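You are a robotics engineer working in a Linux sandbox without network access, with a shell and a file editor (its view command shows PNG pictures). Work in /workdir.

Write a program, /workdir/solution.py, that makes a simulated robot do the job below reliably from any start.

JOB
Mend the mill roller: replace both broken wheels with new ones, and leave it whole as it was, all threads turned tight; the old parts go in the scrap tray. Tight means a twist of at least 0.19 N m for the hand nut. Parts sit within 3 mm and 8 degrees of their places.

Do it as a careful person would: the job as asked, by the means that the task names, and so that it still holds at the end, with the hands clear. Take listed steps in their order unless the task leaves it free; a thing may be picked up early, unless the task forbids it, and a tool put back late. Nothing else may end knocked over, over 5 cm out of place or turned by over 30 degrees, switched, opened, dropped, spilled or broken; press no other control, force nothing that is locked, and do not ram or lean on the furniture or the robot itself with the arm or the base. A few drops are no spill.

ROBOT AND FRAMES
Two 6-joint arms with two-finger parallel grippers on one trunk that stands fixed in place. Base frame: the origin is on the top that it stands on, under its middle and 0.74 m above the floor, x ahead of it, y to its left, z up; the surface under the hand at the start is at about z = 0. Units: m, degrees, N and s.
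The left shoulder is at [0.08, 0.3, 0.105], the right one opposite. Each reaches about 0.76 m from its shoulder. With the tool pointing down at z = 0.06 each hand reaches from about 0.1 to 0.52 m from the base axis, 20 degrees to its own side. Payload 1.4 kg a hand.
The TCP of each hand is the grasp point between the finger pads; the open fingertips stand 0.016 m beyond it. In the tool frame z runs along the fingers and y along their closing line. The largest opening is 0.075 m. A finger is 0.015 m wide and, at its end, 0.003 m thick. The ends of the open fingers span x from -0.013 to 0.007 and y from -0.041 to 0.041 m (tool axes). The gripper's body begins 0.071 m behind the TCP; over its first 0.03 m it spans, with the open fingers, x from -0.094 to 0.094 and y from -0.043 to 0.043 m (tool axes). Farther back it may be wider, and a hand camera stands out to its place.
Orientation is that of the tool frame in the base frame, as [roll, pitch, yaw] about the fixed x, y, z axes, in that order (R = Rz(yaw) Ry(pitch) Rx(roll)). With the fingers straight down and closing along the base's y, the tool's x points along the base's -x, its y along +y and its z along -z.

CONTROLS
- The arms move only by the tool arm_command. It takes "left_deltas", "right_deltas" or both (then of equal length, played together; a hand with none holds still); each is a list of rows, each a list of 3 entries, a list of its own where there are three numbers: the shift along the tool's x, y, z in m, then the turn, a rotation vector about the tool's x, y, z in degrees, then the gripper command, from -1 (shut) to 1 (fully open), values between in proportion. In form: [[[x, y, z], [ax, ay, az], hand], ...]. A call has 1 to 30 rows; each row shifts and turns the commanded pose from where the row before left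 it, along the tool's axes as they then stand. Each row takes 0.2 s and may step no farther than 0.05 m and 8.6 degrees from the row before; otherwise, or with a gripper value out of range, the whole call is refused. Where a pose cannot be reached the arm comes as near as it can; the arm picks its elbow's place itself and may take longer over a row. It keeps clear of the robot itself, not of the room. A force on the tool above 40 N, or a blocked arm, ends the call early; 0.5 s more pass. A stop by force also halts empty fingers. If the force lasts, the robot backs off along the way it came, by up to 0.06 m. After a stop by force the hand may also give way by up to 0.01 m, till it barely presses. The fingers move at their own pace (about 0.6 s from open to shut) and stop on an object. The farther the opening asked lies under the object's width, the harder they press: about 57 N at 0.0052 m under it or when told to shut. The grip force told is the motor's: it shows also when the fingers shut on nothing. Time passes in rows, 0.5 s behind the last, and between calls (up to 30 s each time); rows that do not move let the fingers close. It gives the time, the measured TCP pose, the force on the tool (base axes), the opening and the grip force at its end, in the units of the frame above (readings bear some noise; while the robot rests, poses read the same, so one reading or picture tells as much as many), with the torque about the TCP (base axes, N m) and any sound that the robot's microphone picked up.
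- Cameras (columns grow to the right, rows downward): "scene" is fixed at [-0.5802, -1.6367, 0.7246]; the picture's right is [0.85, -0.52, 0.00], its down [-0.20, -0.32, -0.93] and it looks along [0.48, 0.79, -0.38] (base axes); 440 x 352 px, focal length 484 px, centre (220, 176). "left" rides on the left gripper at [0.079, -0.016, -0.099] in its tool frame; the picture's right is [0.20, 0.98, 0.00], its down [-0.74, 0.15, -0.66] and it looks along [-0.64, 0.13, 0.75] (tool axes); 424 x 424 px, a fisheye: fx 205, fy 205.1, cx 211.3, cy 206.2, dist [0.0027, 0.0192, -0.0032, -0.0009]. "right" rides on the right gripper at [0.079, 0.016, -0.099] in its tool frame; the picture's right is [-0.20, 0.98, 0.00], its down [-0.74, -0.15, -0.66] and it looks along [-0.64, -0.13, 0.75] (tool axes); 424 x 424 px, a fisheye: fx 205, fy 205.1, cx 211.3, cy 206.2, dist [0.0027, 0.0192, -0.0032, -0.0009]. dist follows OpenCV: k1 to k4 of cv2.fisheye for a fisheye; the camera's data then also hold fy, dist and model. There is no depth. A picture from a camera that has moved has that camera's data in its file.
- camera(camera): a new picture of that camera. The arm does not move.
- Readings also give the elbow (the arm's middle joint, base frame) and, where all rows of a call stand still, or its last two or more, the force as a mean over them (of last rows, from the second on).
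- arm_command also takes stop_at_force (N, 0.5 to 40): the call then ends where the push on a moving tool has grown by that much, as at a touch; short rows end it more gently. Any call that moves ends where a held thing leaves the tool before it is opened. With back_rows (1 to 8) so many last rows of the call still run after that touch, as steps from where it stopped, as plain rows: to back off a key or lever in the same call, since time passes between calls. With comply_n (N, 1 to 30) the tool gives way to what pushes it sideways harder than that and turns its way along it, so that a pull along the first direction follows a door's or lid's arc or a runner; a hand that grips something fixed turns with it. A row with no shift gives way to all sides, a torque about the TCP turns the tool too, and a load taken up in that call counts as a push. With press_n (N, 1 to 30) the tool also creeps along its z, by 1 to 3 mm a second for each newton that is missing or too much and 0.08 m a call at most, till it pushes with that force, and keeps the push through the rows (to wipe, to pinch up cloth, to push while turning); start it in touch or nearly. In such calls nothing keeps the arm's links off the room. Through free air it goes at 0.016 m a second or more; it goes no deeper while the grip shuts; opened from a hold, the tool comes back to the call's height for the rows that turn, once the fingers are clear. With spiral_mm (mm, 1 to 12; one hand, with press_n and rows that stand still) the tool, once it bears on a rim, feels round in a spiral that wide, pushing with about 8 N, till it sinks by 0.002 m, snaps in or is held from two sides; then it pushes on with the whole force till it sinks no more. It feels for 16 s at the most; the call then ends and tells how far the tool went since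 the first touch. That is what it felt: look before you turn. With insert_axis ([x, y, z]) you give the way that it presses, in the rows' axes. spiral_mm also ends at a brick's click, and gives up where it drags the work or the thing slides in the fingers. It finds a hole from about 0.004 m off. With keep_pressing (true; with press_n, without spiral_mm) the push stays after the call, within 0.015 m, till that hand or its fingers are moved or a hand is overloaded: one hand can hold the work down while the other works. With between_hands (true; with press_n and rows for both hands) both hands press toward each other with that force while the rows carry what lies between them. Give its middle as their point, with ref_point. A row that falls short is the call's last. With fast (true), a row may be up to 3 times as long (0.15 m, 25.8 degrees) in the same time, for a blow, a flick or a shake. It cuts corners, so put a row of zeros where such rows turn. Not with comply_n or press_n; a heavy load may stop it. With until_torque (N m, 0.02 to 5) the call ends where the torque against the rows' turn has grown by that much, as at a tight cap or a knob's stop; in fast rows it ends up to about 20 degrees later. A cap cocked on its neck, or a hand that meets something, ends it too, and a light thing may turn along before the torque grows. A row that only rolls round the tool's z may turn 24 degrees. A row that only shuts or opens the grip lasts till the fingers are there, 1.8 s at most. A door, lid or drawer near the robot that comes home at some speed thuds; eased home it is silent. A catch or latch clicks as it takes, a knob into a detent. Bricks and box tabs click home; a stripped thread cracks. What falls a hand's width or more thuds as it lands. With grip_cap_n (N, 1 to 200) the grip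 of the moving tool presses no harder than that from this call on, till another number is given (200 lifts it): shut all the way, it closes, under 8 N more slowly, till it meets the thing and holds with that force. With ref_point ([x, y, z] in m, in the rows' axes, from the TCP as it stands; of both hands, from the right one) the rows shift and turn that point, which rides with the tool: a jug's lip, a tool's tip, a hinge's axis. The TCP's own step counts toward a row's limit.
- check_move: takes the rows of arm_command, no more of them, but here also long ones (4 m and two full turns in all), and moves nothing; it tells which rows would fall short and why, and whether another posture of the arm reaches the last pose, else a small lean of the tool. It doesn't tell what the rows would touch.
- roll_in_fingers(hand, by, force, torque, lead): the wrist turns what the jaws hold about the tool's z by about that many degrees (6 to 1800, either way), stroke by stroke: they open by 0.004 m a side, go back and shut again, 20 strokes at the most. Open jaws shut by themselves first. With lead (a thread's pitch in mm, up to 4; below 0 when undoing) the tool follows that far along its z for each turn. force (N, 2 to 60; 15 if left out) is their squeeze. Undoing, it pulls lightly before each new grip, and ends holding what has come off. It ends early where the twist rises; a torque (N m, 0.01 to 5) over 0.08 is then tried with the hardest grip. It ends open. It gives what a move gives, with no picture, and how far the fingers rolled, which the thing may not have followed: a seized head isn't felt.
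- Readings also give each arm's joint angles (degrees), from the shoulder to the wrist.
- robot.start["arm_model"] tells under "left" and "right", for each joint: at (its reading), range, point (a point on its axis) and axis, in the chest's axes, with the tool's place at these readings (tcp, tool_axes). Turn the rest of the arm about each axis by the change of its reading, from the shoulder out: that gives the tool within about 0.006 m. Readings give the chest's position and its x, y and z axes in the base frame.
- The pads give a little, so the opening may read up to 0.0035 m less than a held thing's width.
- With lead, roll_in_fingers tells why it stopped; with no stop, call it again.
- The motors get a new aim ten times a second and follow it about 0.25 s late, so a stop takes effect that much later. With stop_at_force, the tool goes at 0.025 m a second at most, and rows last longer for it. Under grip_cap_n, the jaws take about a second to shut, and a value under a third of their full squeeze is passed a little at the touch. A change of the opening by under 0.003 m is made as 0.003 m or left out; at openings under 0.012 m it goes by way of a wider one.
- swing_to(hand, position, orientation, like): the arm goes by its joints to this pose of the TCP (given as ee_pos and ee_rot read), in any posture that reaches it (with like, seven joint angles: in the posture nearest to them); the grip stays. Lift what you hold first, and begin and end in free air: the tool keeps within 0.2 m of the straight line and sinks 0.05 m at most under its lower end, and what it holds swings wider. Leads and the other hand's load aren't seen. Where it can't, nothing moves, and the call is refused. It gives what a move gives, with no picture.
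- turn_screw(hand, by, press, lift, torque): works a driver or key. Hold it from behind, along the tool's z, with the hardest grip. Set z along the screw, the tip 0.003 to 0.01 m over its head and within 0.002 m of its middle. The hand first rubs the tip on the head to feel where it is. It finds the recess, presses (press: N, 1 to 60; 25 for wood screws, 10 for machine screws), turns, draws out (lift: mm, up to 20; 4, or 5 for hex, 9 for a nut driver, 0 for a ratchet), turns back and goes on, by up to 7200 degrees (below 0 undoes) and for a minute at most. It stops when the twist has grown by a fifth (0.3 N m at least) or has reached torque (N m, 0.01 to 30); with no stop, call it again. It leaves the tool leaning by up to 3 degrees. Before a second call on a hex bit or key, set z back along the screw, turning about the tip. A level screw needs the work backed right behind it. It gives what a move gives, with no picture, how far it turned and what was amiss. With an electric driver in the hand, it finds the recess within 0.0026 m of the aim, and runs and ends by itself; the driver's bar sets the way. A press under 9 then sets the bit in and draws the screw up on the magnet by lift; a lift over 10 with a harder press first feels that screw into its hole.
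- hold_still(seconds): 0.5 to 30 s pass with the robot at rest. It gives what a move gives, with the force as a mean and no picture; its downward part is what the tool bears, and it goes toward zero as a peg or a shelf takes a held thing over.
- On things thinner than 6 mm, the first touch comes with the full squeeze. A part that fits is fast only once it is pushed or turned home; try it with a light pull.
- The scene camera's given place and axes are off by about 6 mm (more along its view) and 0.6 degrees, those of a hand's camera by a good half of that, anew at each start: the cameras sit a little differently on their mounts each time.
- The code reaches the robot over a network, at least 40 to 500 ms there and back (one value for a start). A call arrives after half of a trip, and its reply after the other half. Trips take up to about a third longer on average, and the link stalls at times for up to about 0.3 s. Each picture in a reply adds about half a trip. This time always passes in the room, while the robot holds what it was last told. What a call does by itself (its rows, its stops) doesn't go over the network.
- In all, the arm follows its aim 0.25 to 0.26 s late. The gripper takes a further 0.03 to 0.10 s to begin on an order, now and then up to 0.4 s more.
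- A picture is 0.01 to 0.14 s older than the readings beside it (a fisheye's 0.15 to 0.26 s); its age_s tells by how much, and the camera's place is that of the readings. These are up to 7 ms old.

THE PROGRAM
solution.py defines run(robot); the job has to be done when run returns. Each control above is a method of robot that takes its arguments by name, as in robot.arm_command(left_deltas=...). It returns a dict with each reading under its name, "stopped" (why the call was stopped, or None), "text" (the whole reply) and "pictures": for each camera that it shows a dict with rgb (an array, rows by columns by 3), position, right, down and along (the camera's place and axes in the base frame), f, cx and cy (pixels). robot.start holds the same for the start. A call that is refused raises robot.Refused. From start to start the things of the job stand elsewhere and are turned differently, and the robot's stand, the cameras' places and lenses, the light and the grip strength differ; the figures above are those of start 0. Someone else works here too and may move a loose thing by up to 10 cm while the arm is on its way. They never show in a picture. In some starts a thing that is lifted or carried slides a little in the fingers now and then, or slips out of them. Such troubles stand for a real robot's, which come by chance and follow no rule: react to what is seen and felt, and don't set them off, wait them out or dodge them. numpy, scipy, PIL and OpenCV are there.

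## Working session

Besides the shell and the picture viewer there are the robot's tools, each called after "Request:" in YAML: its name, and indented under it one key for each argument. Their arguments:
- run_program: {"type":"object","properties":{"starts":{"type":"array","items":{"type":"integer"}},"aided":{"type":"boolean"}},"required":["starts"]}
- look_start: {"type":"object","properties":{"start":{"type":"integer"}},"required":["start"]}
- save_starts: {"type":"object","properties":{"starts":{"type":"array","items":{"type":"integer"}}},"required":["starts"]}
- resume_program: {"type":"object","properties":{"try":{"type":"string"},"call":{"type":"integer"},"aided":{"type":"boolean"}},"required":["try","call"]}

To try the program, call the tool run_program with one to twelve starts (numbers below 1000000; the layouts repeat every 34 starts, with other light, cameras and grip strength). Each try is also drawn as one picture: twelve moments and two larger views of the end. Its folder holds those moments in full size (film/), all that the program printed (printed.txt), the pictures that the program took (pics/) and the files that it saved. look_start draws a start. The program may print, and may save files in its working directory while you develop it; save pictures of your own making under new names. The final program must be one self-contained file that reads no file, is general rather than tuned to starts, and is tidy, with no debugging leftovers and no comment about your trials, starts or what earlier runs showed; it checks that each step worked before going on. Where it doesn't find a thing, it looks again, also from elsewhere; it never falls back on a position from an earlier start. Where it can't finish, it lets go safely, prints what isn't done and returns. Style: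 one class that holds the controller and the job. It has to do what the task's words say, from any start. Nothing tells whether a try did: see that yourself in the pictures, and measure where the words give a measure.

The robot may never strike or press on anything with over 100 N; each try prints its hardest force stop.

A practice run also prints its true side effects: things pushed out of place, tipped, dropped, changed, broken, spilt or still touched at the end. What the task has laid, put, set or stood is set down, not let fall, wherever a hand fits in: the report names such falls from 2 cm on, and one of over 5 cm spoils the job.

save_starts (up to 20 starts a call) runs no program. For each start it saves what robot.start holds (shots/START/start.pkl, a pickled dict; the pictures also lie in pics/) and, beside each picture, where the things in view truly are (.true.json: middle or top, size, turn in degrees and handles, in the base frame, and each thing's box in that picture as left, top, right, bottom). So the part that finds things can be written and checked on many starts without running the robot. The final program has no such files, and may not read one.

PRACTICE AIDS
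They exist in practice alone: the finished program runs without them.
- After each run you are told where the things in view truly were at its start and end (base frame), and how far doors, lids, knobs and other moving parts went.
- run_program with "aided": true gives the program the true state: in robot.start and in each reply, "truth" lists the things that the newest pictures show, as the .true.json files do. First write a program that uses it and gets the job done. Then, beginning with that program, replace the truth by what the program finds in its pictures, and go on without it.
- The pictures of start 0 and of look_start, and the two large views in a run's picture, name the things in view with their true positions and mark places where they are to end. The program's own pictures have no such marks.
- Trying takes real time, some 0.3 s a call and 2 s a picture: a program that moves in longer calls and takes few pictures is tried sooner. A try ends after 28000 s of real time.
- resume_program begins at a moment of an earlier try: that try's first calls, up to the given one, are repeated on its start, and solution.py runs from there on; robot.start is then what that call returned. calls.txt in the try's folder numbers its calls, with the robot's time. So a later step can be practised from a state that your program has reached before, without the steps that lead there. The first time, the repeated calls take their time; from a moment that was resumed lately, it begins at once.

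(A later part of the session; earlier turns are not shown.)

```bash
cd /workdir; cat > summ.py <<'E'
import json,glob,pickle,os
for s in list(range(35))+[41]:
    if not os.path.exists(f'shots/{s}/start.pkl'): continue
    th={}
    for c in ['scene','left','right']:
        t=json.load(open(f'shots/{s}/pics/000_{c}.true.json'))
        for x in t['things']:
            k=(x['name'],str(x.get('centre',x.get('top'))))
            if k not in th: th[k]=x
    d=pickle.load(open(f'shots/{s}/start.pkl','rb'))
    T=list(th.values())
    st=[x for x in T if x['name']=='broken wheel']
    loose=[(x['centre'][:2],x['yaw']) for x in T if x['name']=='crusher wheel' and x['centre'][2]<0.02]
    g=lambda n:[(x['centre'][:2],x['yaw']) for x in T if x['name']==n]
    print(s,'R',d['right_ee_pos'][:2],'L',d['left_ee_pos'][:2],'stack',st[0]['centre'][:2] if st else None,st[0]['yaw'] if st else None,[x['centre'][2] for x in st],'new',loose,'tray',g('scrap tray'),'leaf',g('leaflet'),'hop',g('apple mill hopper'), set(x['name'] for x in T)-{'crusher wheel','broken wheel','spacer','drive gear','hand nut','scrap','scrap tray','leaflet','apple mill hopper'})
E
python3 summ.py; grep -h -A0 spacer shots/13/pics/000_scene.true.json | python3 -c "
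import json,sys
for x in json.load(sys.stdin)['things']: print(x)"
python3 -c "
from PIL import Image
im=Image.open('shots/13/pics/000_scene.png').resize((1760,1408),Image.LANCZOS); im.save('pics/a.png')
"
```

```text
0 R [0.3873, -0.2197] L [0.3075, 0.2974] stack [0.225, -0.2] -90.0 [0.088, 0.115] new [([0.328, -0.011], 100.0), ([0.242, -0.338], 6.0)] tray [([0.19, -0.5], -90.0)] leaf [([0.425, -0.56], -101.0)] hop [([0.5, 0.24], -82.0)] set()
1 R [0.3883, -0.2189] L [0.307, 0.2972] stack [0.225, -0.2] -90.0 [0.088, 0.115] new [([0.165, -0.046], 174.0), ([0.301, -0.008], 81.0)] tray [([0.19, -0.5], -90.0)] leaf [([0.406, -0.566], -86.0)] hop [([0.5, 0.24], -82.0)] set()
2 R [0.3982, -0.2974] L [0.3968, 0.2971] stack [0.194, 0.159] 45.0 [0.088, 0.115] new [([0.093, 0.054], -16.0), ([0.235, -0.048], 17.0)] tray [([0.431, 0.346], 45.0)] leaf [([0.248, 0.577], 30.0)] hop [] set()
3 R [0.3064, -0.2976] L [0.3061, 0.2978] stack [0.225, -0.2] -90.0 [0.088, 0.115] new [([0.104, -0.154], 36.0), ([0.174, -0.007], 112.0)] tray [([0.19, -0.5], -90.0)] leaf [([0.412, -0.419], -99.0)] hop [([0.5, 0.24], -82.0)] set()
4 R [0.3991, -0.2971] L [0.3968, 0.2976] stack [0.225, -0.15] -90.0 [0.088, 0.115] new [([0.11, -0.088], -43.0), ([0.317, 0.017], -148.0)] tray [([0.19, -0.45], -90.0)] leaf [([0.499, -0.35], -97.0)] hop [([0.5, 0.29], -82.0)] set()
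5 R [0.3995, -0.2968] L [0.3087, 0.2974] stack [0.225, -0.15] -90.0 [0.088, 0.115] new [([0.314, -0.021], 30.0), ([0.323, 0.073], 162.0)] tray [([0.19, -0.45], -90.0)] leaf [([0.514, -0.365], -90.0)] hop [([0.5, 0.29], -82.0)] set()
6 R [0.3895, -0.2189] L [0.3076, 0.2973] stack [0.225, -0.2] -90.0 [0.088, 0.115] new [([0.31, 0.032], 36.0), ([0.209, -0.031], 178.0)] tray [([0.19, -0.5], -90.0)] leaf [([0.451, -0.502], -111.0)] hop [([0.5, 0.24], -82.0)] set()
8 R [0.3876, -0.2195] L [0.3072, 0.2976] stack [0.225, -0.2] -90.0 [0.088, 0.115] new [([0.227, -0.082], -102.0), ([0.368, -0.108], -62.0)] tray [([0.19, -0.5], -90.0)] leaf [([0.479, -0.425], -107.0)] hop [([0.5, 0.24], -82.0)] set()
9 R [0.3894, -0.219] L [0.3071, 0.2974] stack [0.225, -0.2] -90.0 [0.088, 0.115] new [([0.118, -0.147], 56.0), ([0.184, 0.027], 29.0)] tray [([0.19, -0.5], -90.0)] leaf [([0.49, -0.498], -91.0)] hop [([0.5, 0.24], -82.0)] set()
10 R [0.3994, -0.2981] L [0.3077, 0.2975] stack [0.225, -0.15] -90.0 [0.088, 0.115] new [([0.118, -0.034], 76.0), ([0.199, 0.207], -132.0)] tray [([0.19, -0.45], -90.0)] leaf [([0.488, -0.463], -94.0)] hop [([0.5, 0.29], -82.0)] set()
11 R [0.3895, -0.2191] L [0.3075, 0.2974] stack [0.225, -0.2] -90.0 [0.088, 0.115] new [([0.067, 0.118], -62.0), ([0.427, -0.098], -23.0)] tray [([0.19, -0.5], -90.0)] leaf [([0.435, -0.526], -111.0)] hop [([0.5, 0.24], -82.0)] set()
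12 R [0.3974, -0.2974] L [0.3968, 0.2982] stack None None [] new [([0.407, 0.015], 116.0), ([0.263, 0.073], 9.0)] tray [([0.19, -0.45], -90.0)] leaf [([0.5, -0.28], -93.0)] hop [([0.5, 0.29], -82.0)] set()
13 R [0.3072, -0.2977] L [0.3068, 0.2979] stack [0.225, -0.15] -90.0 [0.088, 0.115] new [([0.218, -0.016], 90.0), ([0.275, 0.156], 74.0)] tray [([0.19, -0.45], -90.0)] leaf [([0.447, -0.473], -76.0)] hop [([0.5, 0.29], -82.0)] set()
14 R [0.3979, -0.2975] L [0.3986, 0.2971] stack [0.194, 0.159] 45.0 [0.088, 0.115] new [([0.185, 0.003], 86.0), ([0.101, 0.057], 89.0)] tray [([0.431, 0.346], 45.0)] leaf [([0.29, 0.573], 33.0)] hop [] set()
15 R [0.3885, -0.2191] L [0.307, 0.2973] stack [0.225, -0.2] -90.0 [0.088, 0.115] new [([0.173, -0.074], -34.0), ([0.326, 0.019], 35.0)] tray [([0.19, -0.5], -90.0)] leaf [([0.464, -0.431], -97.0)] hop [([0.5, 0.24], -82.0)] set()
16 R [0.3059, -0.2975] L [0.3074, 0.2976] stack [0.225, -0.2] -90.0 [0.088, 0.115] new [([0.154, -0.053], -32.0), ([0.123, -0.166], 18.0)] tray [([0.19, -0.5], -90.0)] leaf [([0.429, -0.423], -102.0)] hop [([0.5, 0.24], -82.0)] set()
17 R [0.3985, -0.2972] L [0.3986, 0.2972] stack [0.194, 0.159] 45.0 [0.088, 0.115] new [([0.169, -0.071], -46.0), ([0.277, 0.035], 134.0)] tray [([0.431, 0.346], 45.0)] leaf [([0.247, 0.558], 29.0)] hop [] set()
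18 R [0.3984, -0.2972] L [0.3068, 0.2971] stack [0.225, -0.2] -90.0 [0.088, 0.115] new [([0.134, -0.204], -57.0), ([0.27, -0.032], 5.0)] tray [([0.19, -0.5], -90.0)] leaf [([0.422, -0.556], -75.0)] hop [([0.5, 0.24], -82.0)] set()
19 R [0.3063, -0.2973] L [0.305, 0.297] stack [0.225, -0.2] -90.0 [0.088, 0.115] new [([0.312, -0.021], -42.0), ([0.176, 0.021], -148.0)] tray [([0.19, -0.5], -90.0)] leaf [([0.428, -0.457], -103.0)] hop [([0.5, 0.24], -82.0)] set()
20 R [0.3886, -0.2195] L [0.306, 0.2974] stack [0.225, -0.2] -90.0 [0.088] new [([0.371, 0.017], -169.0)] tray [([0.19, -0.5], -90.0)] leaf [([0.434, -0.521], -79.0)] hop [([0.5, 0.24], -82.0)] set()
21 R [0.3873, -0.2194] L [0.3072, 0.2973] stack [0.225, -0.2] -90.0 [0.088, 0.115] new [([0.382, -0.219], -63.0), ([0.239, 0.038], 154.0)] tray [([0.19, -0.5], -90.0)] leaf [([0.421, -0.571], -104.0)] hop [([0.5, 0.24], -82.0)] set()
22 R [0.3059, -0.2985] L [0.3074, 0.2971] stack [0.225, -0.2] -90.0 [0.088, 0.115] new [([0.321, -0.116], 5.0)] tray [([0.19, -0.5], -90.0)] leaf [([0.468, -0.483], -75.0)] hop [([0.5, 0.24], -82.0)] set()
23 R [0.3894, -0.2195] L [0.3053, 0.297] stack [0.225, -0.2] -90.0 [0.088, 0.115] new [([0.134, 0.075], -143.0), ([0.292, -0.055], 37.0)] tray [([0.19, -0.5], -90.0)] leaf [([0.45, -0.42], -109.0)] hop [([0.5, 0.24], -82.0)] set()
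24 R [0.3064, -0.2973] L [0.3077, 0.2973] stack [0.225, -0.15] -90.0 [0.088, 0.115] new [([0.242, 0.063], -17.0)] tray [([0.19, -0.45], -90.0)] leaf [([0.421, -0.439], -100.0)] hop [([0.5, 0.29], -82.0)] set()
25 R [0.3876, -0.2192] L [0.3071, 0.2971] stack [0.225, -0.2] -90.0 [0.088, 0.115] new [([0.186, -0.027], -81.0), ([0.266, 0.192], -172.0)] tray [([0.19, -0.5], -90.0)] leaf [([0.409, -0.495], -93.0)] hop [([0.5, 0.24], -82.0)] set()
26 R [0.3071, -0.2975] L [0.3063, 0.2969] stack [0.225, -0.2] -90.0 [0.088, 0.115] new [([0.152, 0.166], 4.0), ([0.111, -0.145], 100.0)] tray [([0.19, -0.5], -90.0)] leaf [([0.49, -0.318], -92.0)] hop [([0.5, 0.24], -82.0)] set()
27 R [0.3982, -0.2978] L [0.397, 0.2977] stack [0.225, -0.15] -90.0 [0.088, 0.115] new [([0.013, -0.12], 15.0), ([0.347, 0.052], -173.0)] tray [([0.19, -0.45], -90.0)] leaf [([0.506, -0.4], -85.0)] hop [([0.5, 0.29], -82.0)] set()
28 R [0.3073, -0.2974] L [0.3065, 0.2972] stack [0.225, -0.2] -90.0 [0.088, 0.115] new [([0.176, 0.016], -91.0), ([0.276, 0.044], 100.0)] tray [([0.19, -0.5], -90.0)] leaf [([0.429, -0.362], -81.0)] hop [([0.5, 0.24], -82.0)] set()
29 R [0.3066, -0.2976] L [0.3073, 0.2978] stack [0.225, -0.2] -90.0 [0.088, 0.115] new [([0.146, 0.021], -130.0), ([0.407, -0.015], -122.0)] tray [([0.19, -0.5], -90.0)] leaf [([0.419, -0.384], -105.0)] hop [([0.5, 0.24], -82.0)] set()
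30 R [0.3894, -0.2188] L [0.3083, 0.297] stack [0.225, -0.15] -90.0 [0.088, 0.115] new [([0.369, -0.048], 70.0), ([0.11, 0.112], 4.0)] tray [([0.19, -0.45], -90.0)] leaf [([0.428, -0.529], -83.0)] hop [([0.5, 0.29], -82.0)] set()
31 R [0.389, -0.2192] L [0.308, 0.2974] stack [0.225, -0.2] -90.0 [0.088, 0.115] new [([0.23, -0.049], 36.0), ([0.425, -0.025], 129.0)] tray [([0.19, -0.5], -90.0)] leaf [([0.426, -0.543], -95.0)] hop [([0.5, 0.24], -82.0)] set()
32 R [0.3884, -0.2192] L [0.3079, 0.2976] stack [0.225, -0.2] -90.0 [0.088, 0.115] new [([0.147, 0.189], -65.0), ([0.02, -0.107], 125.0)] tray [([0.19, -0.5], -90.0)] leaf [([0.478, -0.354], -103.0)] hop [([0.5, 0.24], -82.0)] set()
33 R [0.3063, -0.2971] L [0.3076, 0.2973] stack [0.225, -0.2] -90.0 [0.088, 0.115] new [([0.306, -0.077], 44.0), ([0.166, 0.012], 48.0)] tray [([0.19, -0.5], -90.0)] leaf [([0.446, -0.448], -89.0)] hop [([0.5, 0.24], -82.0)] set()
34 R [0.3875, -0.2198] L [0.3077, 0.2975] stack [0.225, -0.2] -90.0 [0.088, 0.115] new [([0.328, -0.011], 100.0), ([0.242, -0.338], 6.0)] tray [([0.19, -0.5], -90.0)] leaf [([0.425, -0.56], -101.0)] hop [([0.5, 0.24], -82.0)] set()
41 R [0.399, -0.3] L [0.3994, 0.2972] stack [0.125, -0.2] -90.0 [0.088, 0.115] new [([0.174, 0.209], -49.0), ([0.069, -0.078], 1.0)] tray [([0.09, -0.5], -90.0)] leaf [([0.336, -0.543], -76.0)] hop [([0.398, 0.24], -82.0)] set()
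{'name': 'crusher wheel', 'centre': [0.225, -0.15, 0.034], 'size': [0.058, 0.058, 0.017], 'yaw': -90.0, 'tilt': 0, 'foot_top_z': [0.026, 0.043], 'box': [192, 172, 218, 184]}
{'name': 'spacer', 'centre': [0.225, -0.15, 0.048], 'size': [0.03, 0.03, 0.01], 'yaw': -90.0, 'tilt': 0, 'foot_top_z': [0.043, 0.053], 'box': [199, 171, 212, 175]}
{'name': 'crusher wheel', 'centre': [0.225, -0.15, 0.061], 'size': [0.058, 0.058, 0.017], 'yaw': -90.0, 'tilt': 0, 'foot_top_z': [0.053, 0.07], 'box': [192, 161, 218, 173]}
{'name': 'spacer', 'centre': [0.225, -0.15, 0.075], 'size': [0.03, 0.03, 0.01], 'yaw': -90.0, 'tilt': 0, 'foot_top_z': [0.07, 0.08], 'box': [198, 159, 212, 163]}
{'name': 'crusher wheel', 'centre': [0.218, -0.016, 0.009], 'size': [0.058, 0.058, 0.017], 'yaw': 90.0, 'tilt': 0, 'foot_top_z': [0.0, 0.017], 'box': [188, 160, 198, 171]}
{'name': 'spacer', 'centre': [0.225, -0.15, 0.101], 'size': [0.03, 0.03, 0.01], 'yaw': -90.0, 'tilt': 0, 'foot_top_z': [0.096, 0.106], 'box': [198, 148, 212, 152]}
{'name': 'crusher wheel', 'centre': [0.275, 0.156, 0.009], 'size': [0.058, 0.058, 0.017], 'yaw': 74.0, 'tilt': 0, 'foot_top_z': [0.0, 0.017], 'box': [212, 138, 227, 148]}
{'name': 'spacer', 'centre': [0.225, -0.15, 0.128], 'size': [0.03, 0.03, 0.01], 'yaw': -90.0, 'tilt': 0, 'foot_top_z': [0.123, 0.133], 'box': [198, 136, 212, 140]}
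{'name': 'drive gear', 'centre': [0.225, -0.15, 0.141], 'size': [0.056, 0.056, 0.015], 'yaw': -90.0, 'tilt': 0, 'foot_top_z': [0.133, 0.148], 'box': [191, 125, 218, 138]}
{'name': 'hand nut', 'centre': [0.223, -0.15, 0.163], 'size': [0.048, 0.046, 0.028], 'yaw': -90.0, 'tilt': 0, 'foot_top_z': [0.149, 0.177], 'box': [193, 111, 215, 128]}
{'name': 'broken wheel', 'centre': [0.225, -0.15, 0.088], 'size': [0.058, 0.058, 0.017], 'yaw': -90.0, 'tilt': 0, 'foot_top_z': [0.08, 0.097], 'box': [192, 150, 218, 161]}
{'name': 'broken wheel', 'centre': [0.225, -0.15, 0.115], 'size': [0.058, 0.058, 0.017], 'yaw': -90.0, 'tilt': 0, 'foot_top_z': [0.106, 0.123], 'box': [191, 138, 218, 150]}
{'name': 'scrap', 'top': [0.19, -0.45, 0.004], 'size': [0.154, 0.114], 'yaw': -90.0}
{'name': 'apple mill hopper', 'centre': [0.5, 0.29, 0.072], 'size': [0.264, 0.264, 0.143], 'yaw': -82.0, 'tilt': 0, 'foot_top_z': [0.0, 0.143], 'box': [237, 76, 324, 131]}
{'name': 'leaflet', 'centre': [0.447, -0.473, 0.133], 'size': [0.42, 0.193, 0.265], 'yaw': -76.0, 'tilt': 0, 'foot_top_z': [0.0, 0.265], 'box': [249, 82, 440, 352]}
{'name': 'scrap tray', 'centre': [0.19, -0.45, 0.015], 'size': [0.16, 0.12, 0.03], 'yaw': -90.0, 'tilt': 0, 'foot_top_z': [0.0, 0.03], 'box': [155, 225, 235, 295]}
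```

View /workdir/pics/a.png

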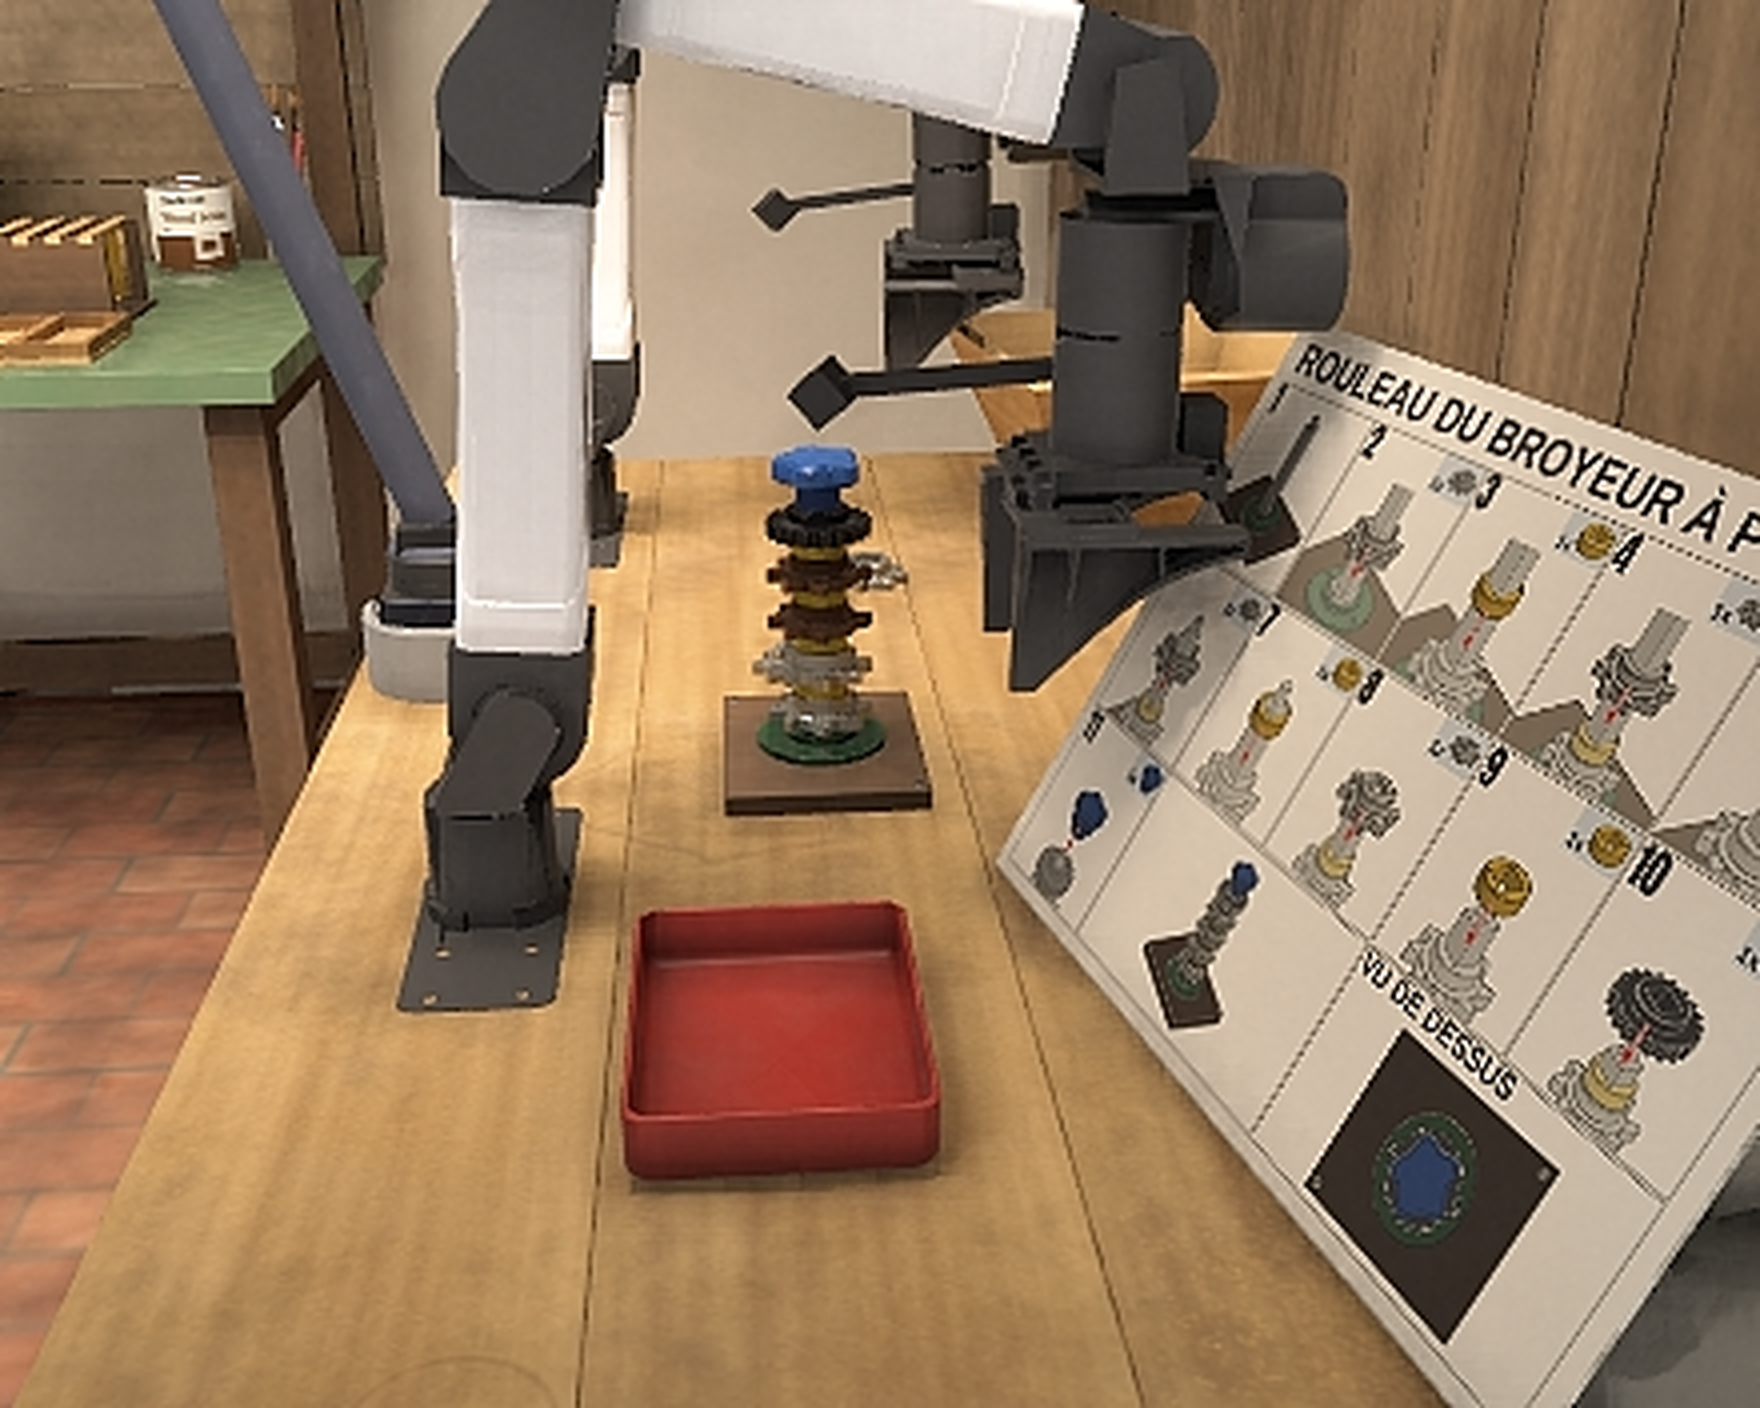

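```bash
cd /workdir; mkdir -p dev; cat > dev/kin.py <<'E'
import numpy as np, pickle
from scipy.spatial.transform import Rotation as Rot
def rv(v): return Rot.from_rotvec(v).as_matrix()
def rpy(a): return Rot.from_euler('xyz',a,degrees=True).as_matrix()
class Arm:
    def __init__(s,start,side):
        m=start['arm_model'][side]; s.m=m
        s.at=np.array(m['at']); s.pt=np.array(m['point'])+start['chest position']; s.ax=np.array(m['axis'])
        s.tcp=np.array(m['tcp'])+start['chest position']; s.R=np.array(m['tool_axes'])
        s.rng=np.array(m['range'])
    def fk(s,q):
        R=np.eye(3); p=np.zeros(3)
        for i in range(7):
            if i==2: continue
            a=s.ax[i]/np.linalg.norm(s.ax[i])
            Ri=rv(a*np.radians(q[i]-s.at[i]))
            p=p+R@(s.pt[i]-Ri@s.pt[i]); R=R@Ri
        return p+R@s.tcp, R@s.R
if __name__=='__main__':
    d=pickle.load(open('shots/0/start.pkl','rb'))
    np.set_printoptions(precision=4,suppress=True)
    for side in ('left','right'):
        a=Arm(d,side)
        print(rpy(d[side+'_ee_rot'])); print(a.R)
        # zero config geometry
        for q in ([0,0,0,90,90,90,0],[0,0,0,0,0,90,0]):
            R=np.eye(3); p=np.zeros(3)
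            print(side,q)
            for i in range(7):
                if i==2: continue
                ax=a.ax[i]/np.linalg.norm(a.ax[i])
                print('  j',i,p+R@a.pt[i],R@ax)
                Ri=rv(ax*np.radians(q[i]-a.at[i])); p=p+R@(a.pt[i]-Ri@a.pt[i]); R=R@Ri
            print('  tcp',p+R@a.tcp,(R@a.R).ravel(),(R@a.R.T).ravel())
    for s in (1,2,3,41):
        d=pickle.load(open(f'shots/{s}/start.pkl','rb'))
        a=Arm(d,'right'); print(s,a.fk([0,0,0,90,90,90,0])[0],a.pt[0],d['chest position'], d['pictures']['right']['f'],d['pictures']['right']['cx'],d['pictures']['right']['cy'],d['pictures']['right']['dist'])
        for side in ('left','right'):
            R=rpy(d[side+'_ee_rot']); c=d['pictures'][side]
            print('   ',side,R.T@(c['position']-d[side+'_ee_pos']),R.T@c['right'],R.T@c['down'],R.T@c['along'])
E
python3 dev/kin.py
```

```text
[[-1.     -0.0035  0.0018]
 [-0.0035  1.     -0.0035]
 [-0.0017 -0.0035 -1.    ]]
[[-1.     -0.0037 -0.0025]
 [-0.0037  1.     -0.0042]
 [ 0.0026 -0.0042 -1.    ]]
left [0, 0, 0, 90, 90, 90, 0]
  j 0 [0.06   0.2999 0.0641] [ 0.  0. -1.]
  j 1 [0.08   0.2998 0.105 ] [-0.0001  1.      0.    ]
  j 3 [0.08   0.2998 0.3691] [-0.0001  1.     -0.    ]
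  j 4 [0.325  0.2999 0.429 ] [-0.0001  1.     -0.    ]
  j 5 [0.3645 0.2999 0.355 ] [ 1.      0.0001 -0.    ]
  j 6 [0.325  0.2999 0.3197] [-0. -0.  1.]
  tcp [0.281  0.2999 0.1887] [-1.     -0.     -0.0051 -0.0001  1.      0.      0.0052  0.     -1.    ] [-1.     -0.      0.     -0.      1.      0.      0.0001  0.     -1.    ]
left [0, 0, 0, 0, 0, 90, 0]
  j 0 [0.06   0.2999 0.0641] [ 0.  0. -1.]
  j 1 [0.08   0.2998 0.105 ] [-0.0001  1.      0.    ]
  j 3 [0.08   0.2998 0.3691] [-0.0001  1.     -0.    ]
  j 4 [0.0201 0.2999 0.6141] [-0.0001  1.      0.    ]
  j 5 [-0.0194  0.2999  0.6881] [-1.     -0.0001  0.    ]
  j 6 [0.02   0.2999 0.7234] [ 0. -0. -1.]
  tcp [0.0641 0.2999 0.8544] [ 1.     -0.0001  0.0051  0.0001  1.      0.     -0.0052 -0.      1.    ] [ 1.     -0.0001 -0.      0.0001  1.      0.     -0.0001 -0.      1.    ]
[[-0.9999 -0.0105 -0.0018]
 [-0.0105  0.9999  0.0052]
 [ 0.0017  0.0052 -1.    ]]
[[-0.9999 -0.0103  0.0015]
 [-0.0103  0.9999  0.0054]
 [-0.0016  0.0054 -1.    ]]
right [0, 0, 0, 90, 90, 90, 0]
  j 0 [ 0.06   -0.3001  0.0641] [0. 0. 1.]
  j 1 [ 0.0799 -0.3001  0.105 ] [0. 1. 0.]
  j 3 [ 0.08   -0.3001  0.369 ] [0. 1. 0.]
  j 4 [ 0.325  -0.3001  0.429 ] [0. 1. 0.]
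  j 5 [ 0.3645 -0.3002  0.355 ] [-1.      0.      0.0001]
  j 6 [ 0.325  -0.3001  0.3197] [-0.0001  0.     -1.    ]
  tcp [ 0.281  -0.3001  0.1888] [-0.9999  0.0002  0.003   0.0002  1.     -0.     -0.0031  0.     -1.    ] [-1.      0.0002 -0.0001  0.0002  1.      0.      0.      0.     -1.    ]
right [0, 0, 0, 0, 0, 90, 0]
  j 0 [ 0.06   -0.3001  0.0641] [0. 0. 1.]
  j 1 [ 0.0799 -0.3001  0.105 ] [0. 1. 0.]
  j 3 [ 0.08   -0.3001  0.369 ] [0. 1. 0.]
  j 4 [ 0.02   -0.3001  0.614 ] [0. 1. 0.]
  j 5 [-0.0195 -0.3001  0.688 ] [ 1.     -0.     -0.0001]
  j 6 [ 0.02   -0.3001  0.7233] [0.0001 0.     1.    ]
  tcp [ 0.064  -0.3001  0.8543] [ 0.9999 -0.0001 -0.003   0.0001  1.     -0.      0.0031 -0.      1.    ] [ 1.     -0.0001  0.0001  0.0001  1.      0.     -0.     -0.      1.    ]
1 [ 0.281  -0.2999  0.1887] [ 0.06   -0.2999  0.064 ] [-0.0, 0.0001, 0.1049] 205.0 211.3 206.2 [ 0.0027  0.0192 -0.0032 -0.0009]
    left [ 0.0793 -0.017  -0.1005] [0.2037 0.979  0.0001] [-0.7384  0.1536 -0.6568] [-0.643   0.1337  0.7542]
    right [ 0.08    0.0152 -0.0986] [-0.2013  0.9794 -0.    ] [-0.7381 -0.1518 -0.6574] [-0.6438 -0.1324  0.7536]
2 [ 0.281  -0.3     0.1886] [ 0.06  -0.3    0.064] [0.0, 0.0, 0.1049] 205.0 211.3 206.2 [ 0.0027  0.0192 -0.0032 -0.0009]
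    left [ 0.0791 -0.0169 -0.1004] [0.2036 0.9791 0.0012] [-0.7386  0.1543 -0.6563] [-0.6426  0.1327  0.7545]
    right [ 0.0809  0.0156 -0.0985] [-0.2025  0.9793  0.0009] [-0.7381 -0.152  -0.6572] [-0.6436 -0.1337  0.7537]
3 [ 0.2809 -0.2999  0.1887] [ 0.0599 -0.2999  0.0641] [-0.0001, 0.0001, 0.105] 205.0 211.3 206.2 [ 0.0027  0.0192 -0.0032 -0.0009]
    left [ 0.0793 -0.0169 -0.1001] [0.2041 0.979  0.    ] [-0.7391  0.154  -0.6559] [-0.642   0.1338  0.7549]
    right [ 0.0801  0.0155 -0.0986] [-0.2032  0.9792 -0.0003] [-0.7396 -0.1537 -0.6552] [-0.6416 -0.1329  0.7554]
41 [ 0.2809 -0.3     0.1888] [ 0.0599 -0.3     0.0641] [-0.0001, -0.0, 0.105] 205.0 211.3 206.2 [ 0.0027  0.0192 -0.0032 -0.0009]
    left [ 0.0792 -0.0167 -0.1003] [ 0.2016  0.9795 -0.0021] [-0.7389  0.1506 -0.6567] [-0.6428  0.1339  0.7541]
    right [ 0.0803  0.0155 -0.0985] [-0.2044  0.9789 -0.0015] [-0.7384 -0.1551 -0.6562] [-0.6428 -0.1331  0.7546]
```

```bash
cd /workdir; cat > dev/base.py <<'E'
import numpy as np, pickle, math
from scipy.spatial.transform import Rotation as Rot
np.set_printoptions(precision=4,suppress=True,linewidth=160)
def rv(v): return Rot.from_rotvec(v).as_matrix()
def rpy(a): return Rot.from_euler('xyz',a,degrees=True).as_matrix()
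def Rx(a): return rv([math.radians(a),0,0])
def Ry(a): return rv([0,math.radians(a),0])
def Rz(a): return rv([0,0,math.radians(a)])
DOWN=np.diag([-1.,1,-1])
BASE={'left':np.array([0.06,0.3,0.105]),'right':np.array([0.06,-0.3,0.105])}
SG={'left':-1,'right':1}
LO=np.array([-148,-88,2,-88,2,-118.]);HI=np.array([173,118,175,88,178,118.])
def fk(side,q):
    q=list(q)
    if len(q)==7: q=q[:2]+q[3:]
    s=SG[side]
    R=Rz(s*q[0]); p=BASE[side]+R@[0.02,0,0]
    R=R@Ry(q[1]); p=p+R@[0,0,0.264]
    R=R@Ry(q[2]-90); p=p+R@[0.245,0,0.06]
    R=R@Ry(q[3]-90); p=p+R@[0,0,-0.074]
    R=R@Rx(-s*(q[4]-90))@Rz(-s*q[5]); p=p+R@[-0.044,0,-0.1663]
    return p,R@DOWN
def ik(side,p,R):
    s=SG[side]; H=R@DOWN
    w=p-H@[-0.044,0,-0.1663]-BASE[side]
    az=math.degrees(math.atan2(w[1],w[0]))
    th,b,c=Rot.from_matrix(Rz(-az)@H).as_euler('YXZ',degrees=True)
    w=Rz(-az)@w+Ry(th)@[0,0,0.074]-[0.02,0,0]
    L=math.hypot(w[0],w[2]); l1=0.264; l2=math.hypot(0.245,0.06)
    cs=(L*L-l1*l1-l2*l2)/(2*l1*l2)
    if abs(cs)>1: return None
    e=math.acos(cs)
    q1=math.degrees(math.atan2(w[0],w[2])-math.atan2(l2*math.sin(e),l1+l2*math.cos(e)))
    q2=math.degrees(e)+math.degrees(math.atan2(0.06,0.245))
    return np.array([s*az,q1,q2,th+180-q1-q2,90-s*b,-s*c])
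def margin(side,p,R):
    q=ik(side,np.array(p,float),R)
    return -99 if q is None else min((q-LO).min(),(HI-q).min())
def tool(yaw,pitch=0):
    "fingers lean outward (along heading yaw) by pitch"
    return Rz(yaw)@Ry(-pitch)@DOWN
class Bot:
    def __init__(s,robot):
        s.r=robot; s.last=robot.start; s.log=[dict(robot.start)]
        s.cmd={h:s.pose(h) for h in BASE}; s.grip={h:1.0 for h in BASE}
    def pose(s,h): return np.array(s.last[h+'_ee_pos']),rpy(s.last[h+'_ee_rot'])
    def call(s,name,**k):
        r=getattr(s.r,name)(**k)
        if 'right_ee_pos' in r: s.last=r
        d=dict(r); d['call']=(name,k); d['cmd']={h:(a.copy(),b.copy()) for h,(a,b) in s.cmd.items()}; s.log.append(d)
        return r
    def rows(s,h,p,R,step=0.03,ang=7,grip=None):
        p0,R0=s.cmd[h]; p=np.array(p,float)
        w=Rot.from_matrix(R0.T@R).as_rotvec()
        n=max(1,int(math.ceil(max(np.linalg.norm(p-p0)/step,np.degrees(np.linalg.norm(w))/ang))))
        if grip is not None: s.grip[h]=grip
        out=[]
        for i in range(n):
            Ri=R0@rv(w*i/n)
            out.append([(Ri.T@(p-p0)/n).tolist(),np.degrees(w/n).tolist(),s.grip[h]])
        s.cmd[h]=(p,R)
        return out
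    def move(s,h,p,R,step=0.03,ang=7,grip=None,**k):
        rows=s.rows(h,p,R,step,ang,grip)
        for i in range(0,len(rows),30):
            r=s.call('arm_command',**{h+'_deltas':rows[i:i+30]},**k)
        pm,Rm=s.pose(h)
        print(h,'t',r['time_s'],'to',np.array(p),'err mm',(pm-p)*1e3,'rot',np.degrees(Rot.from_matrix(Rm@R.T).as_rotvec()).round(2),'F',r[h+'_force'],'q',r[h+'_joint angles'],'stop',r['stopped'],list(r['pictures']))
        return r
    def save(s): pickle.dump(s.log,open('log.pkl','wb'))
E
cat > dev/t1.py <<'E'
from base import *
for s in (0,2,3):
    d=pickle.load(open(f'../shots/{s}/start.pkl','rb'))
    for h in BASE:
        p,R=fk(h,d[h+'_joint angles']); print(p,d[h+'_ee_pos'],Rot.from_matrix(R).as_euler('xyz',degrees=True),d[h+'_ee_rot'],ik(h,p,R),d[h+'_joint angles'])
for r in (0.12,0.193,0.223):
  for pitch in (0,5,10,15,20,30,40):
    zs=[z for z in np.arange(0,0.45,0.002) if margin('right',BASE['right']*[1,1,0]+[r,0,z],tool(0,pitch))>=0]
    print(r,pitch,min(zs) if zs else None,max(zs) if zs else None)
E
cd dev; python3 t1.py
```

```text
[0.3075 0.2972 0.1326] [0.3075, 0.2974, 0.1327] [-179.799     0.0979 -179.8   ] [-179.8, 0.1, -179.8] [ 0.4  4.1 98.6 77.2 89.8  0.6] [0.4, 4.1, 0.0, 98.6, 77.2, 89.8, 0.6]
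[ 0.3872 -0.22    0.1321] [0.3873, -0.2197, 0.1325] [ 179.726    -0.1578 -179.3999] [179.7, -0.1, -179.4] [12.1 24.5 73.1 82.5 89.7 11.5] [12.1, 24.5, 0.0, 73.1, 82.5, 89.7, 11.5]
[0.397  0.297  0.1324] [0.3968, 0.2971, 0.1321] [-179.7009   -0.1026 -179.8   ] [-179.7, -0.2, -179.7] [ 0.3 24.8 72.6 82.7 89.7  0.5] [0.3, 24.8, 0.0, 72.6, 82.7, 89.7, 0.5]
[ 0.398  -0.2976  0.131 ] [0.3982, -0.2974, 0.131] [179.6983   0.1974 179.7   ] [179.7, 0.2, 179.8] [ 0.2 24.7 73.  82.1 89.7  0.5] [0.2, 24.7, 0.0, 73.0, 82.1, 89.7, 0.5]
[0.306  0.2979 0.1408] [0.3061, 0.2978, 0.1409] [-179.9025   -0.2012 -179.6   ] [-179.9, -0.2, -179.7] [ 0.3  4.1 96.8 79.3 89.9  0.7] [0.3, 4.1, 0.0, 96.8, 79.3, 89.9, 0.7]
[ 0.3062 -0.2977  0.1306] [0.3064, -0.2976, 0.1307] [179.8009  -0.1017 179.8   ] [179.8, -0.1, 179.9] [ 0.3  4.  99.2 76.9 89.8  0.5] [0.3, 4.0, 0.0, 99.2, 76.9, 89.8, 0.5]
0.12 0 0.0 0.158
0.12 5 0.0 0.17
0.12 10 0.0 0.182
0.12 15 0.0 0.194
0.12 20 0.0 0.21
0.12 30 0.0 0.244
0.12 40 0.0 0.28600000000000003
0.193 0 0.0 0.178
0.193 5 0.0 0.194
0.193 10 0.0 0.21
0.193 15 0.0 0.228
0.193 20 0.0 0.246
0.193 30 0.0 0.28800000000000003
0.193 40 0.0 0.332
0.223 0 0.0 0.18
0.223 5 0.0 0.198
0.223 10 0.0 0.216
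0.223 15 0.0 0.234
0.223 20 0.0 0.254
0.223 30 0.0 0.298
0.223 40 0.0 0.34400000000000003
```

```bash
cd /workdir; cat > dev/e1.py <<'E'
def run(robot):
    b=Bot(robot)
    try:
        S=np.array([0.225,-0.2,0])
        r=b.move('right',[0.40,-0.22,0.24],tool(0,20))
        print(r['text']); print(r.keys())
        b.move('right',[0.25,-0.2,0.28],tool(31,30))
        b.move('right',[0.225,-0.2,0.24],tool(31,20))
        b.move('right',[0.225,-0.2,0.21],tool(31,12))
        b.move('right',[0.225,-0.2,0.27],tool(31,30))
        b.move('right',[0.26,-0.30,0.24],tool(-20,20))
        b.move('right',[0.24,-0.338,0.10],tool(-12,10))
        b.move('right',[0.24,-0.338,0.04],tool(-12,0))
        b.move('right',[0.24,-0.338,0.15],tool(-12,0))
        b.move('right',[0.20,-0.45,0.15],tool(-50,0))
        b.move('left',[0.25,0.2,0.22],tool(-30,20))
        b.move('left',[0.2,0.0,0.2],tool(-70,20))
        b.move('left',[0.2,-0.08,0.2],tool(-80,20))
        b.move('left',[0.21,-0.13,0.17],tool(-80,30))
        b.move('left',[0.21,-0.13,0.10],tool(-80,40))
        r=b.call('camera',camera='left'); print(r['text'],r.keys())
        r=b.call('hold_still',seconds=1); print(r['text'],r.keys())
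    finally:
        b.save()
E
cat dev/base.py dev/e1.py > solution.py
```

```text
(no output)
```

Request:
run_program:
  starts: [0]
  aided: true

```text
start 0: the program ran to its end; ended at 24 s after 17 calls; force stops 0; side effects: none; picture: runs/004_start0/film.png
truly, at the start (base frame, m): crusher wheel middle [0.225, -0.2, 0.034], turned -90.0 degrees; crusher wheel middle [0.225, -0.2, 0.061], turned -90.0 degrees; crusher wheel middle [0.328, -0.011, 0.009], turned 100.0 degrees; crusher wheel middle [0.242, -0.338, 0.009], turned 6.0 degrees; broken wheel middle [0.225, -0.2, 0.088], turned -90.0 degrees; broken wheel middle [0.225, -0.2, 0.115], turned -90.0 degrees; apple mill hopper middle [0.5, 0.24, 0.072], turned -82.0 degrees; leaflet middle [0.425, -0.56, 0.133], turned -101.0 degrees; scrap tray middle [0.19, -0.5, 0.015], turned -90.0 degrees
truly, at the end (base frame, m): crusher wheel middle [0.225, -0.2, 0.034], turned -90.0 degrees; spacer middle [0.225, -0.2, 0.048], turned -90.0 degrees; crusher wheel middle [0.225, -0.2, 0.061], turned -90.0 degrees; spacer middle [0.225, -0.2, 0.075], turned -90.0 degrees; crusher wheel middle [0.328, -0.011, 0.009], turned 100.0 degrees; spacer middle [0.225, -0.2, 0.101], turned -90.0 degrees; crusher wheel middle [0.242, -0.338, 0.009], turned 6.0 degrees; spacer middle [0.225, -0.2, 0.128], turned -90.0 degrees; drive gear middle [0.225, -0.2, 0.141], turned -90.0 degrees; hand nut middle [0.223, -0.2, 0.163], turned -90.0 degrees; broken wheel middle [0.225, -0.2, 0.088], turned -90.0 degrees; broken wheel middle [0.225, -0.2, 0.115], turned -90.0 degrees; scrap top [0.19, -0.5, 0.004], turned -90.0 degrees; scrap tray middle [0.19, -0.5, 0.015], turned -90.0 degrees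; leaflet middle [0.425, -0.56, 0.133], turned -101.0 degrees
.5 to [ 0.24  -0.338  0.04 ] err mm [-0.8  0.5  0.5] rot [ 0.08 -0.12 -0.1 ] F [-0.3, 0.2, 1.5] q [-12.0, -6.6, 0.0, 130.4, 56.1, 89.9, 0.1] stop None []
right t 12.9 to [ 0.24  -0.338  0.15 ] err mm [ 0.5  0.4 -0.8] rot [ 0.08 -0.12  0.  ] F [-2.7, 1.1, -2.3] q [-11.9, -9.4, 0.0, 107.7, 81.6, 89.9, 0.1] stop None []
right t 14.8 to [ 0.2  -0.45  0.15] err mm [-0.3  1.2 -0.1] rot [-0.13  0.15  0.4 ] F [-1.0, 1.7, -2.0] q [-47.2, -5.0, 0.0, 103.7, 81.3, 90.2, 2.4] stop None []
left t 16.6 to [0.25 0.2  0.22] err mm [ 0.5 -1.3 -1. ] rot [-0.16  0.09  0.13] F [-0.8, 0.5, -2.0] q [27.6, -16.7, 0.0, 96.6, 80.2, 89.0, -2.0] stop None []
left t 18.6 to [0.2 0.  0.2] err mm [0.7 1.2 0.7] rot [0.09 0.03 0.6 ] F [-1.7, 3.3, -3.1] q [64.6, 6.3, 0.0, 80.4, 73.6, 88.4, -4.5] stop None []
left t 19.8 to [ 0.2  -0.08  0.2 ] err mm [0.5 0.9 0.7] rot [-0.3  -0.05  0.6 ] F [-1.8, 5.8, -3.0] q [69.3, 24.6, 0.0, 56.7, 78.8, 86.5, -9.5] stop None []
left t 20.8 to [ 0.21 -0.13  0.17] err mm [ 1.6  1.3 -1. ] rot [ 0.45 -0.27 -0.1 ] F [0.9, -4.3, 1.7] q [69.7, 24.3, 0.0, 67.0, 59.4, 85.1, -9.3] stop None []
left t 22.0 to [ 0.21 -0.13  0.1 ] err mm [ 1.   0.5 -1. ] rot [ 0.37 -0.4  -0.12] F [1.1, -3.4, 0.4] q [69.0, 15.2, 0.0, 99.4, 26.2, 83.3, -8.9] stop None []
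taken dict_keys(['stopped', 'text', 'taken', 'truth', 'pictures'])
time_s: 23.8
left_ee_pos: [0.2109, -0.1294, 0.0989]
left_ee_rot: [179.4, 39.7, 99.5]
left_force: [1.0, -3.6, -0.6]
left_mean force: [1.15, -3.47, 0.74]
left_ft_torque: [0.03, -0.04, 0.02]
left_finger_gap: 0.075
left_grasp_force: 0.0
left_joint angles: [69.0, 15.2, 0.0, 99.4, 26.2, 83.3, -8.9]
left_elbow: [0.092, 0.217, 0.3599]
right_ee_pos: [0.1996, -0.4488, 0.1499]
right_ee_rot: [-179.8, 0.0, 130.4]
right_force: [-1.6, 1.0, -1.4]
right_mean force: [-1.16, 1.0, -1.79]
right_ft_torque: [-0.01, 0.03, 0.04]
right_finger_gap: 0.075
right_grasp_force: 0.2
right_joint angles: [-47.2, -5.0, 0.0, 103.7, 81.3, 90.2, 2.4]
right_elbow: [0.0581, -0.298, 0.368]
chest position: [0.0, -0.0001, 0.105]
chest axes: [[1.0, 0.0, 0.0], [0.0, 1.0, 0.0], [0.0, 0.0, 1.0]] dict_keys(['stopped', 'text', 'time_s', 'left_ee_pos', 'left_ee_rot', 'left_force', 'left_mean force', 'left_ft_torque', 'left_finger_gap', 'left_grasp_force', 'left_joint angles', 'left_elbow', 'right_ee_pos', 'right_ee_rot', 'right_force', 'right_mean force', 'right_ft_torque', 'right_finger_gap', 'right_grasp_force', 'right_joint angles', 'right_elbow', 'chest position', 'chest axes', 'truth', 'pictures'])
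```

```bash
cd /workdir; cat > dev/e1.py <<'E'
def run(robot):
    b=Bot(robot)
    def mv(h,p,R):
        b.move(h,p,R); b.call('camera',camera=h)
    try:
        mv('right',[0.40,-0.22,0.24],tool(0,20))
        mv('right',[0.25,-0.2,0.28],tool(31,30))
        mv('right',[0.225,-0.2,0.24],tool(31,20))
        mv('right',[0.225,-0.2,0.205],tool(31,12))
        mv('right',[0.225,-0.2,0.27],tool(31,30))
        mv('right',[0.26,-0.30,0.24],tool(-20,20))
        mv('right',[0.24,-0.338,0.10],tool(-12,10))
        mv('right',[0.24,-0.338,0.04],tool(-12,0))
        mv('right',[0.24,-0.338,0.15],tool(-12,0))
        mv('right',[0.20,-0.45,0.15],tool(-50,0))
        mv('left',[0.25,0.2,0.22],tool(-30,20))
        mv('left',[0.2,0.0,0.2],tool(-70,20))
        mv('left',[0.2,-0.08,0.2],tool(-80,20))
        mv('left',[0.21,-0.13,0.17],tool(-80,30))
        mv('left',[0.21,-0.13,0.10],tool(-80,40))
    finally:
        b.save()
E
cat dev/base.py dev/e1.py > solution.py; cat runs/004_start0/printed.txt | head -5; ls runs/004_start0; cat runs/004_start0/calls.txt | head -3
```

```text
right t 1.4 to [ 0.4  -0.22  0.24] err mm [ 1.2 -0.2 -0.9] rot [-0.09 -0.1   0.17] F [-3.0, -1.6, -3.6] q [13.8, 15.1, 0.0, 60.3, 85.1, 94.7, 12.8] stop None []
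time_s: 1.4
left_ee_pos: [0.3075, 0.2973, 0.1327]
left_ee_rot: [-179.8, 0.1, -179.8]
left_force: [0.5, 0.2, 1.1]
calls.txt
film
film.png
log.pkl
pics
printed.txt
solution.py
1 1.4 s arm_command
2 3.2 s arm_command
3 4.2 s arm_command
```

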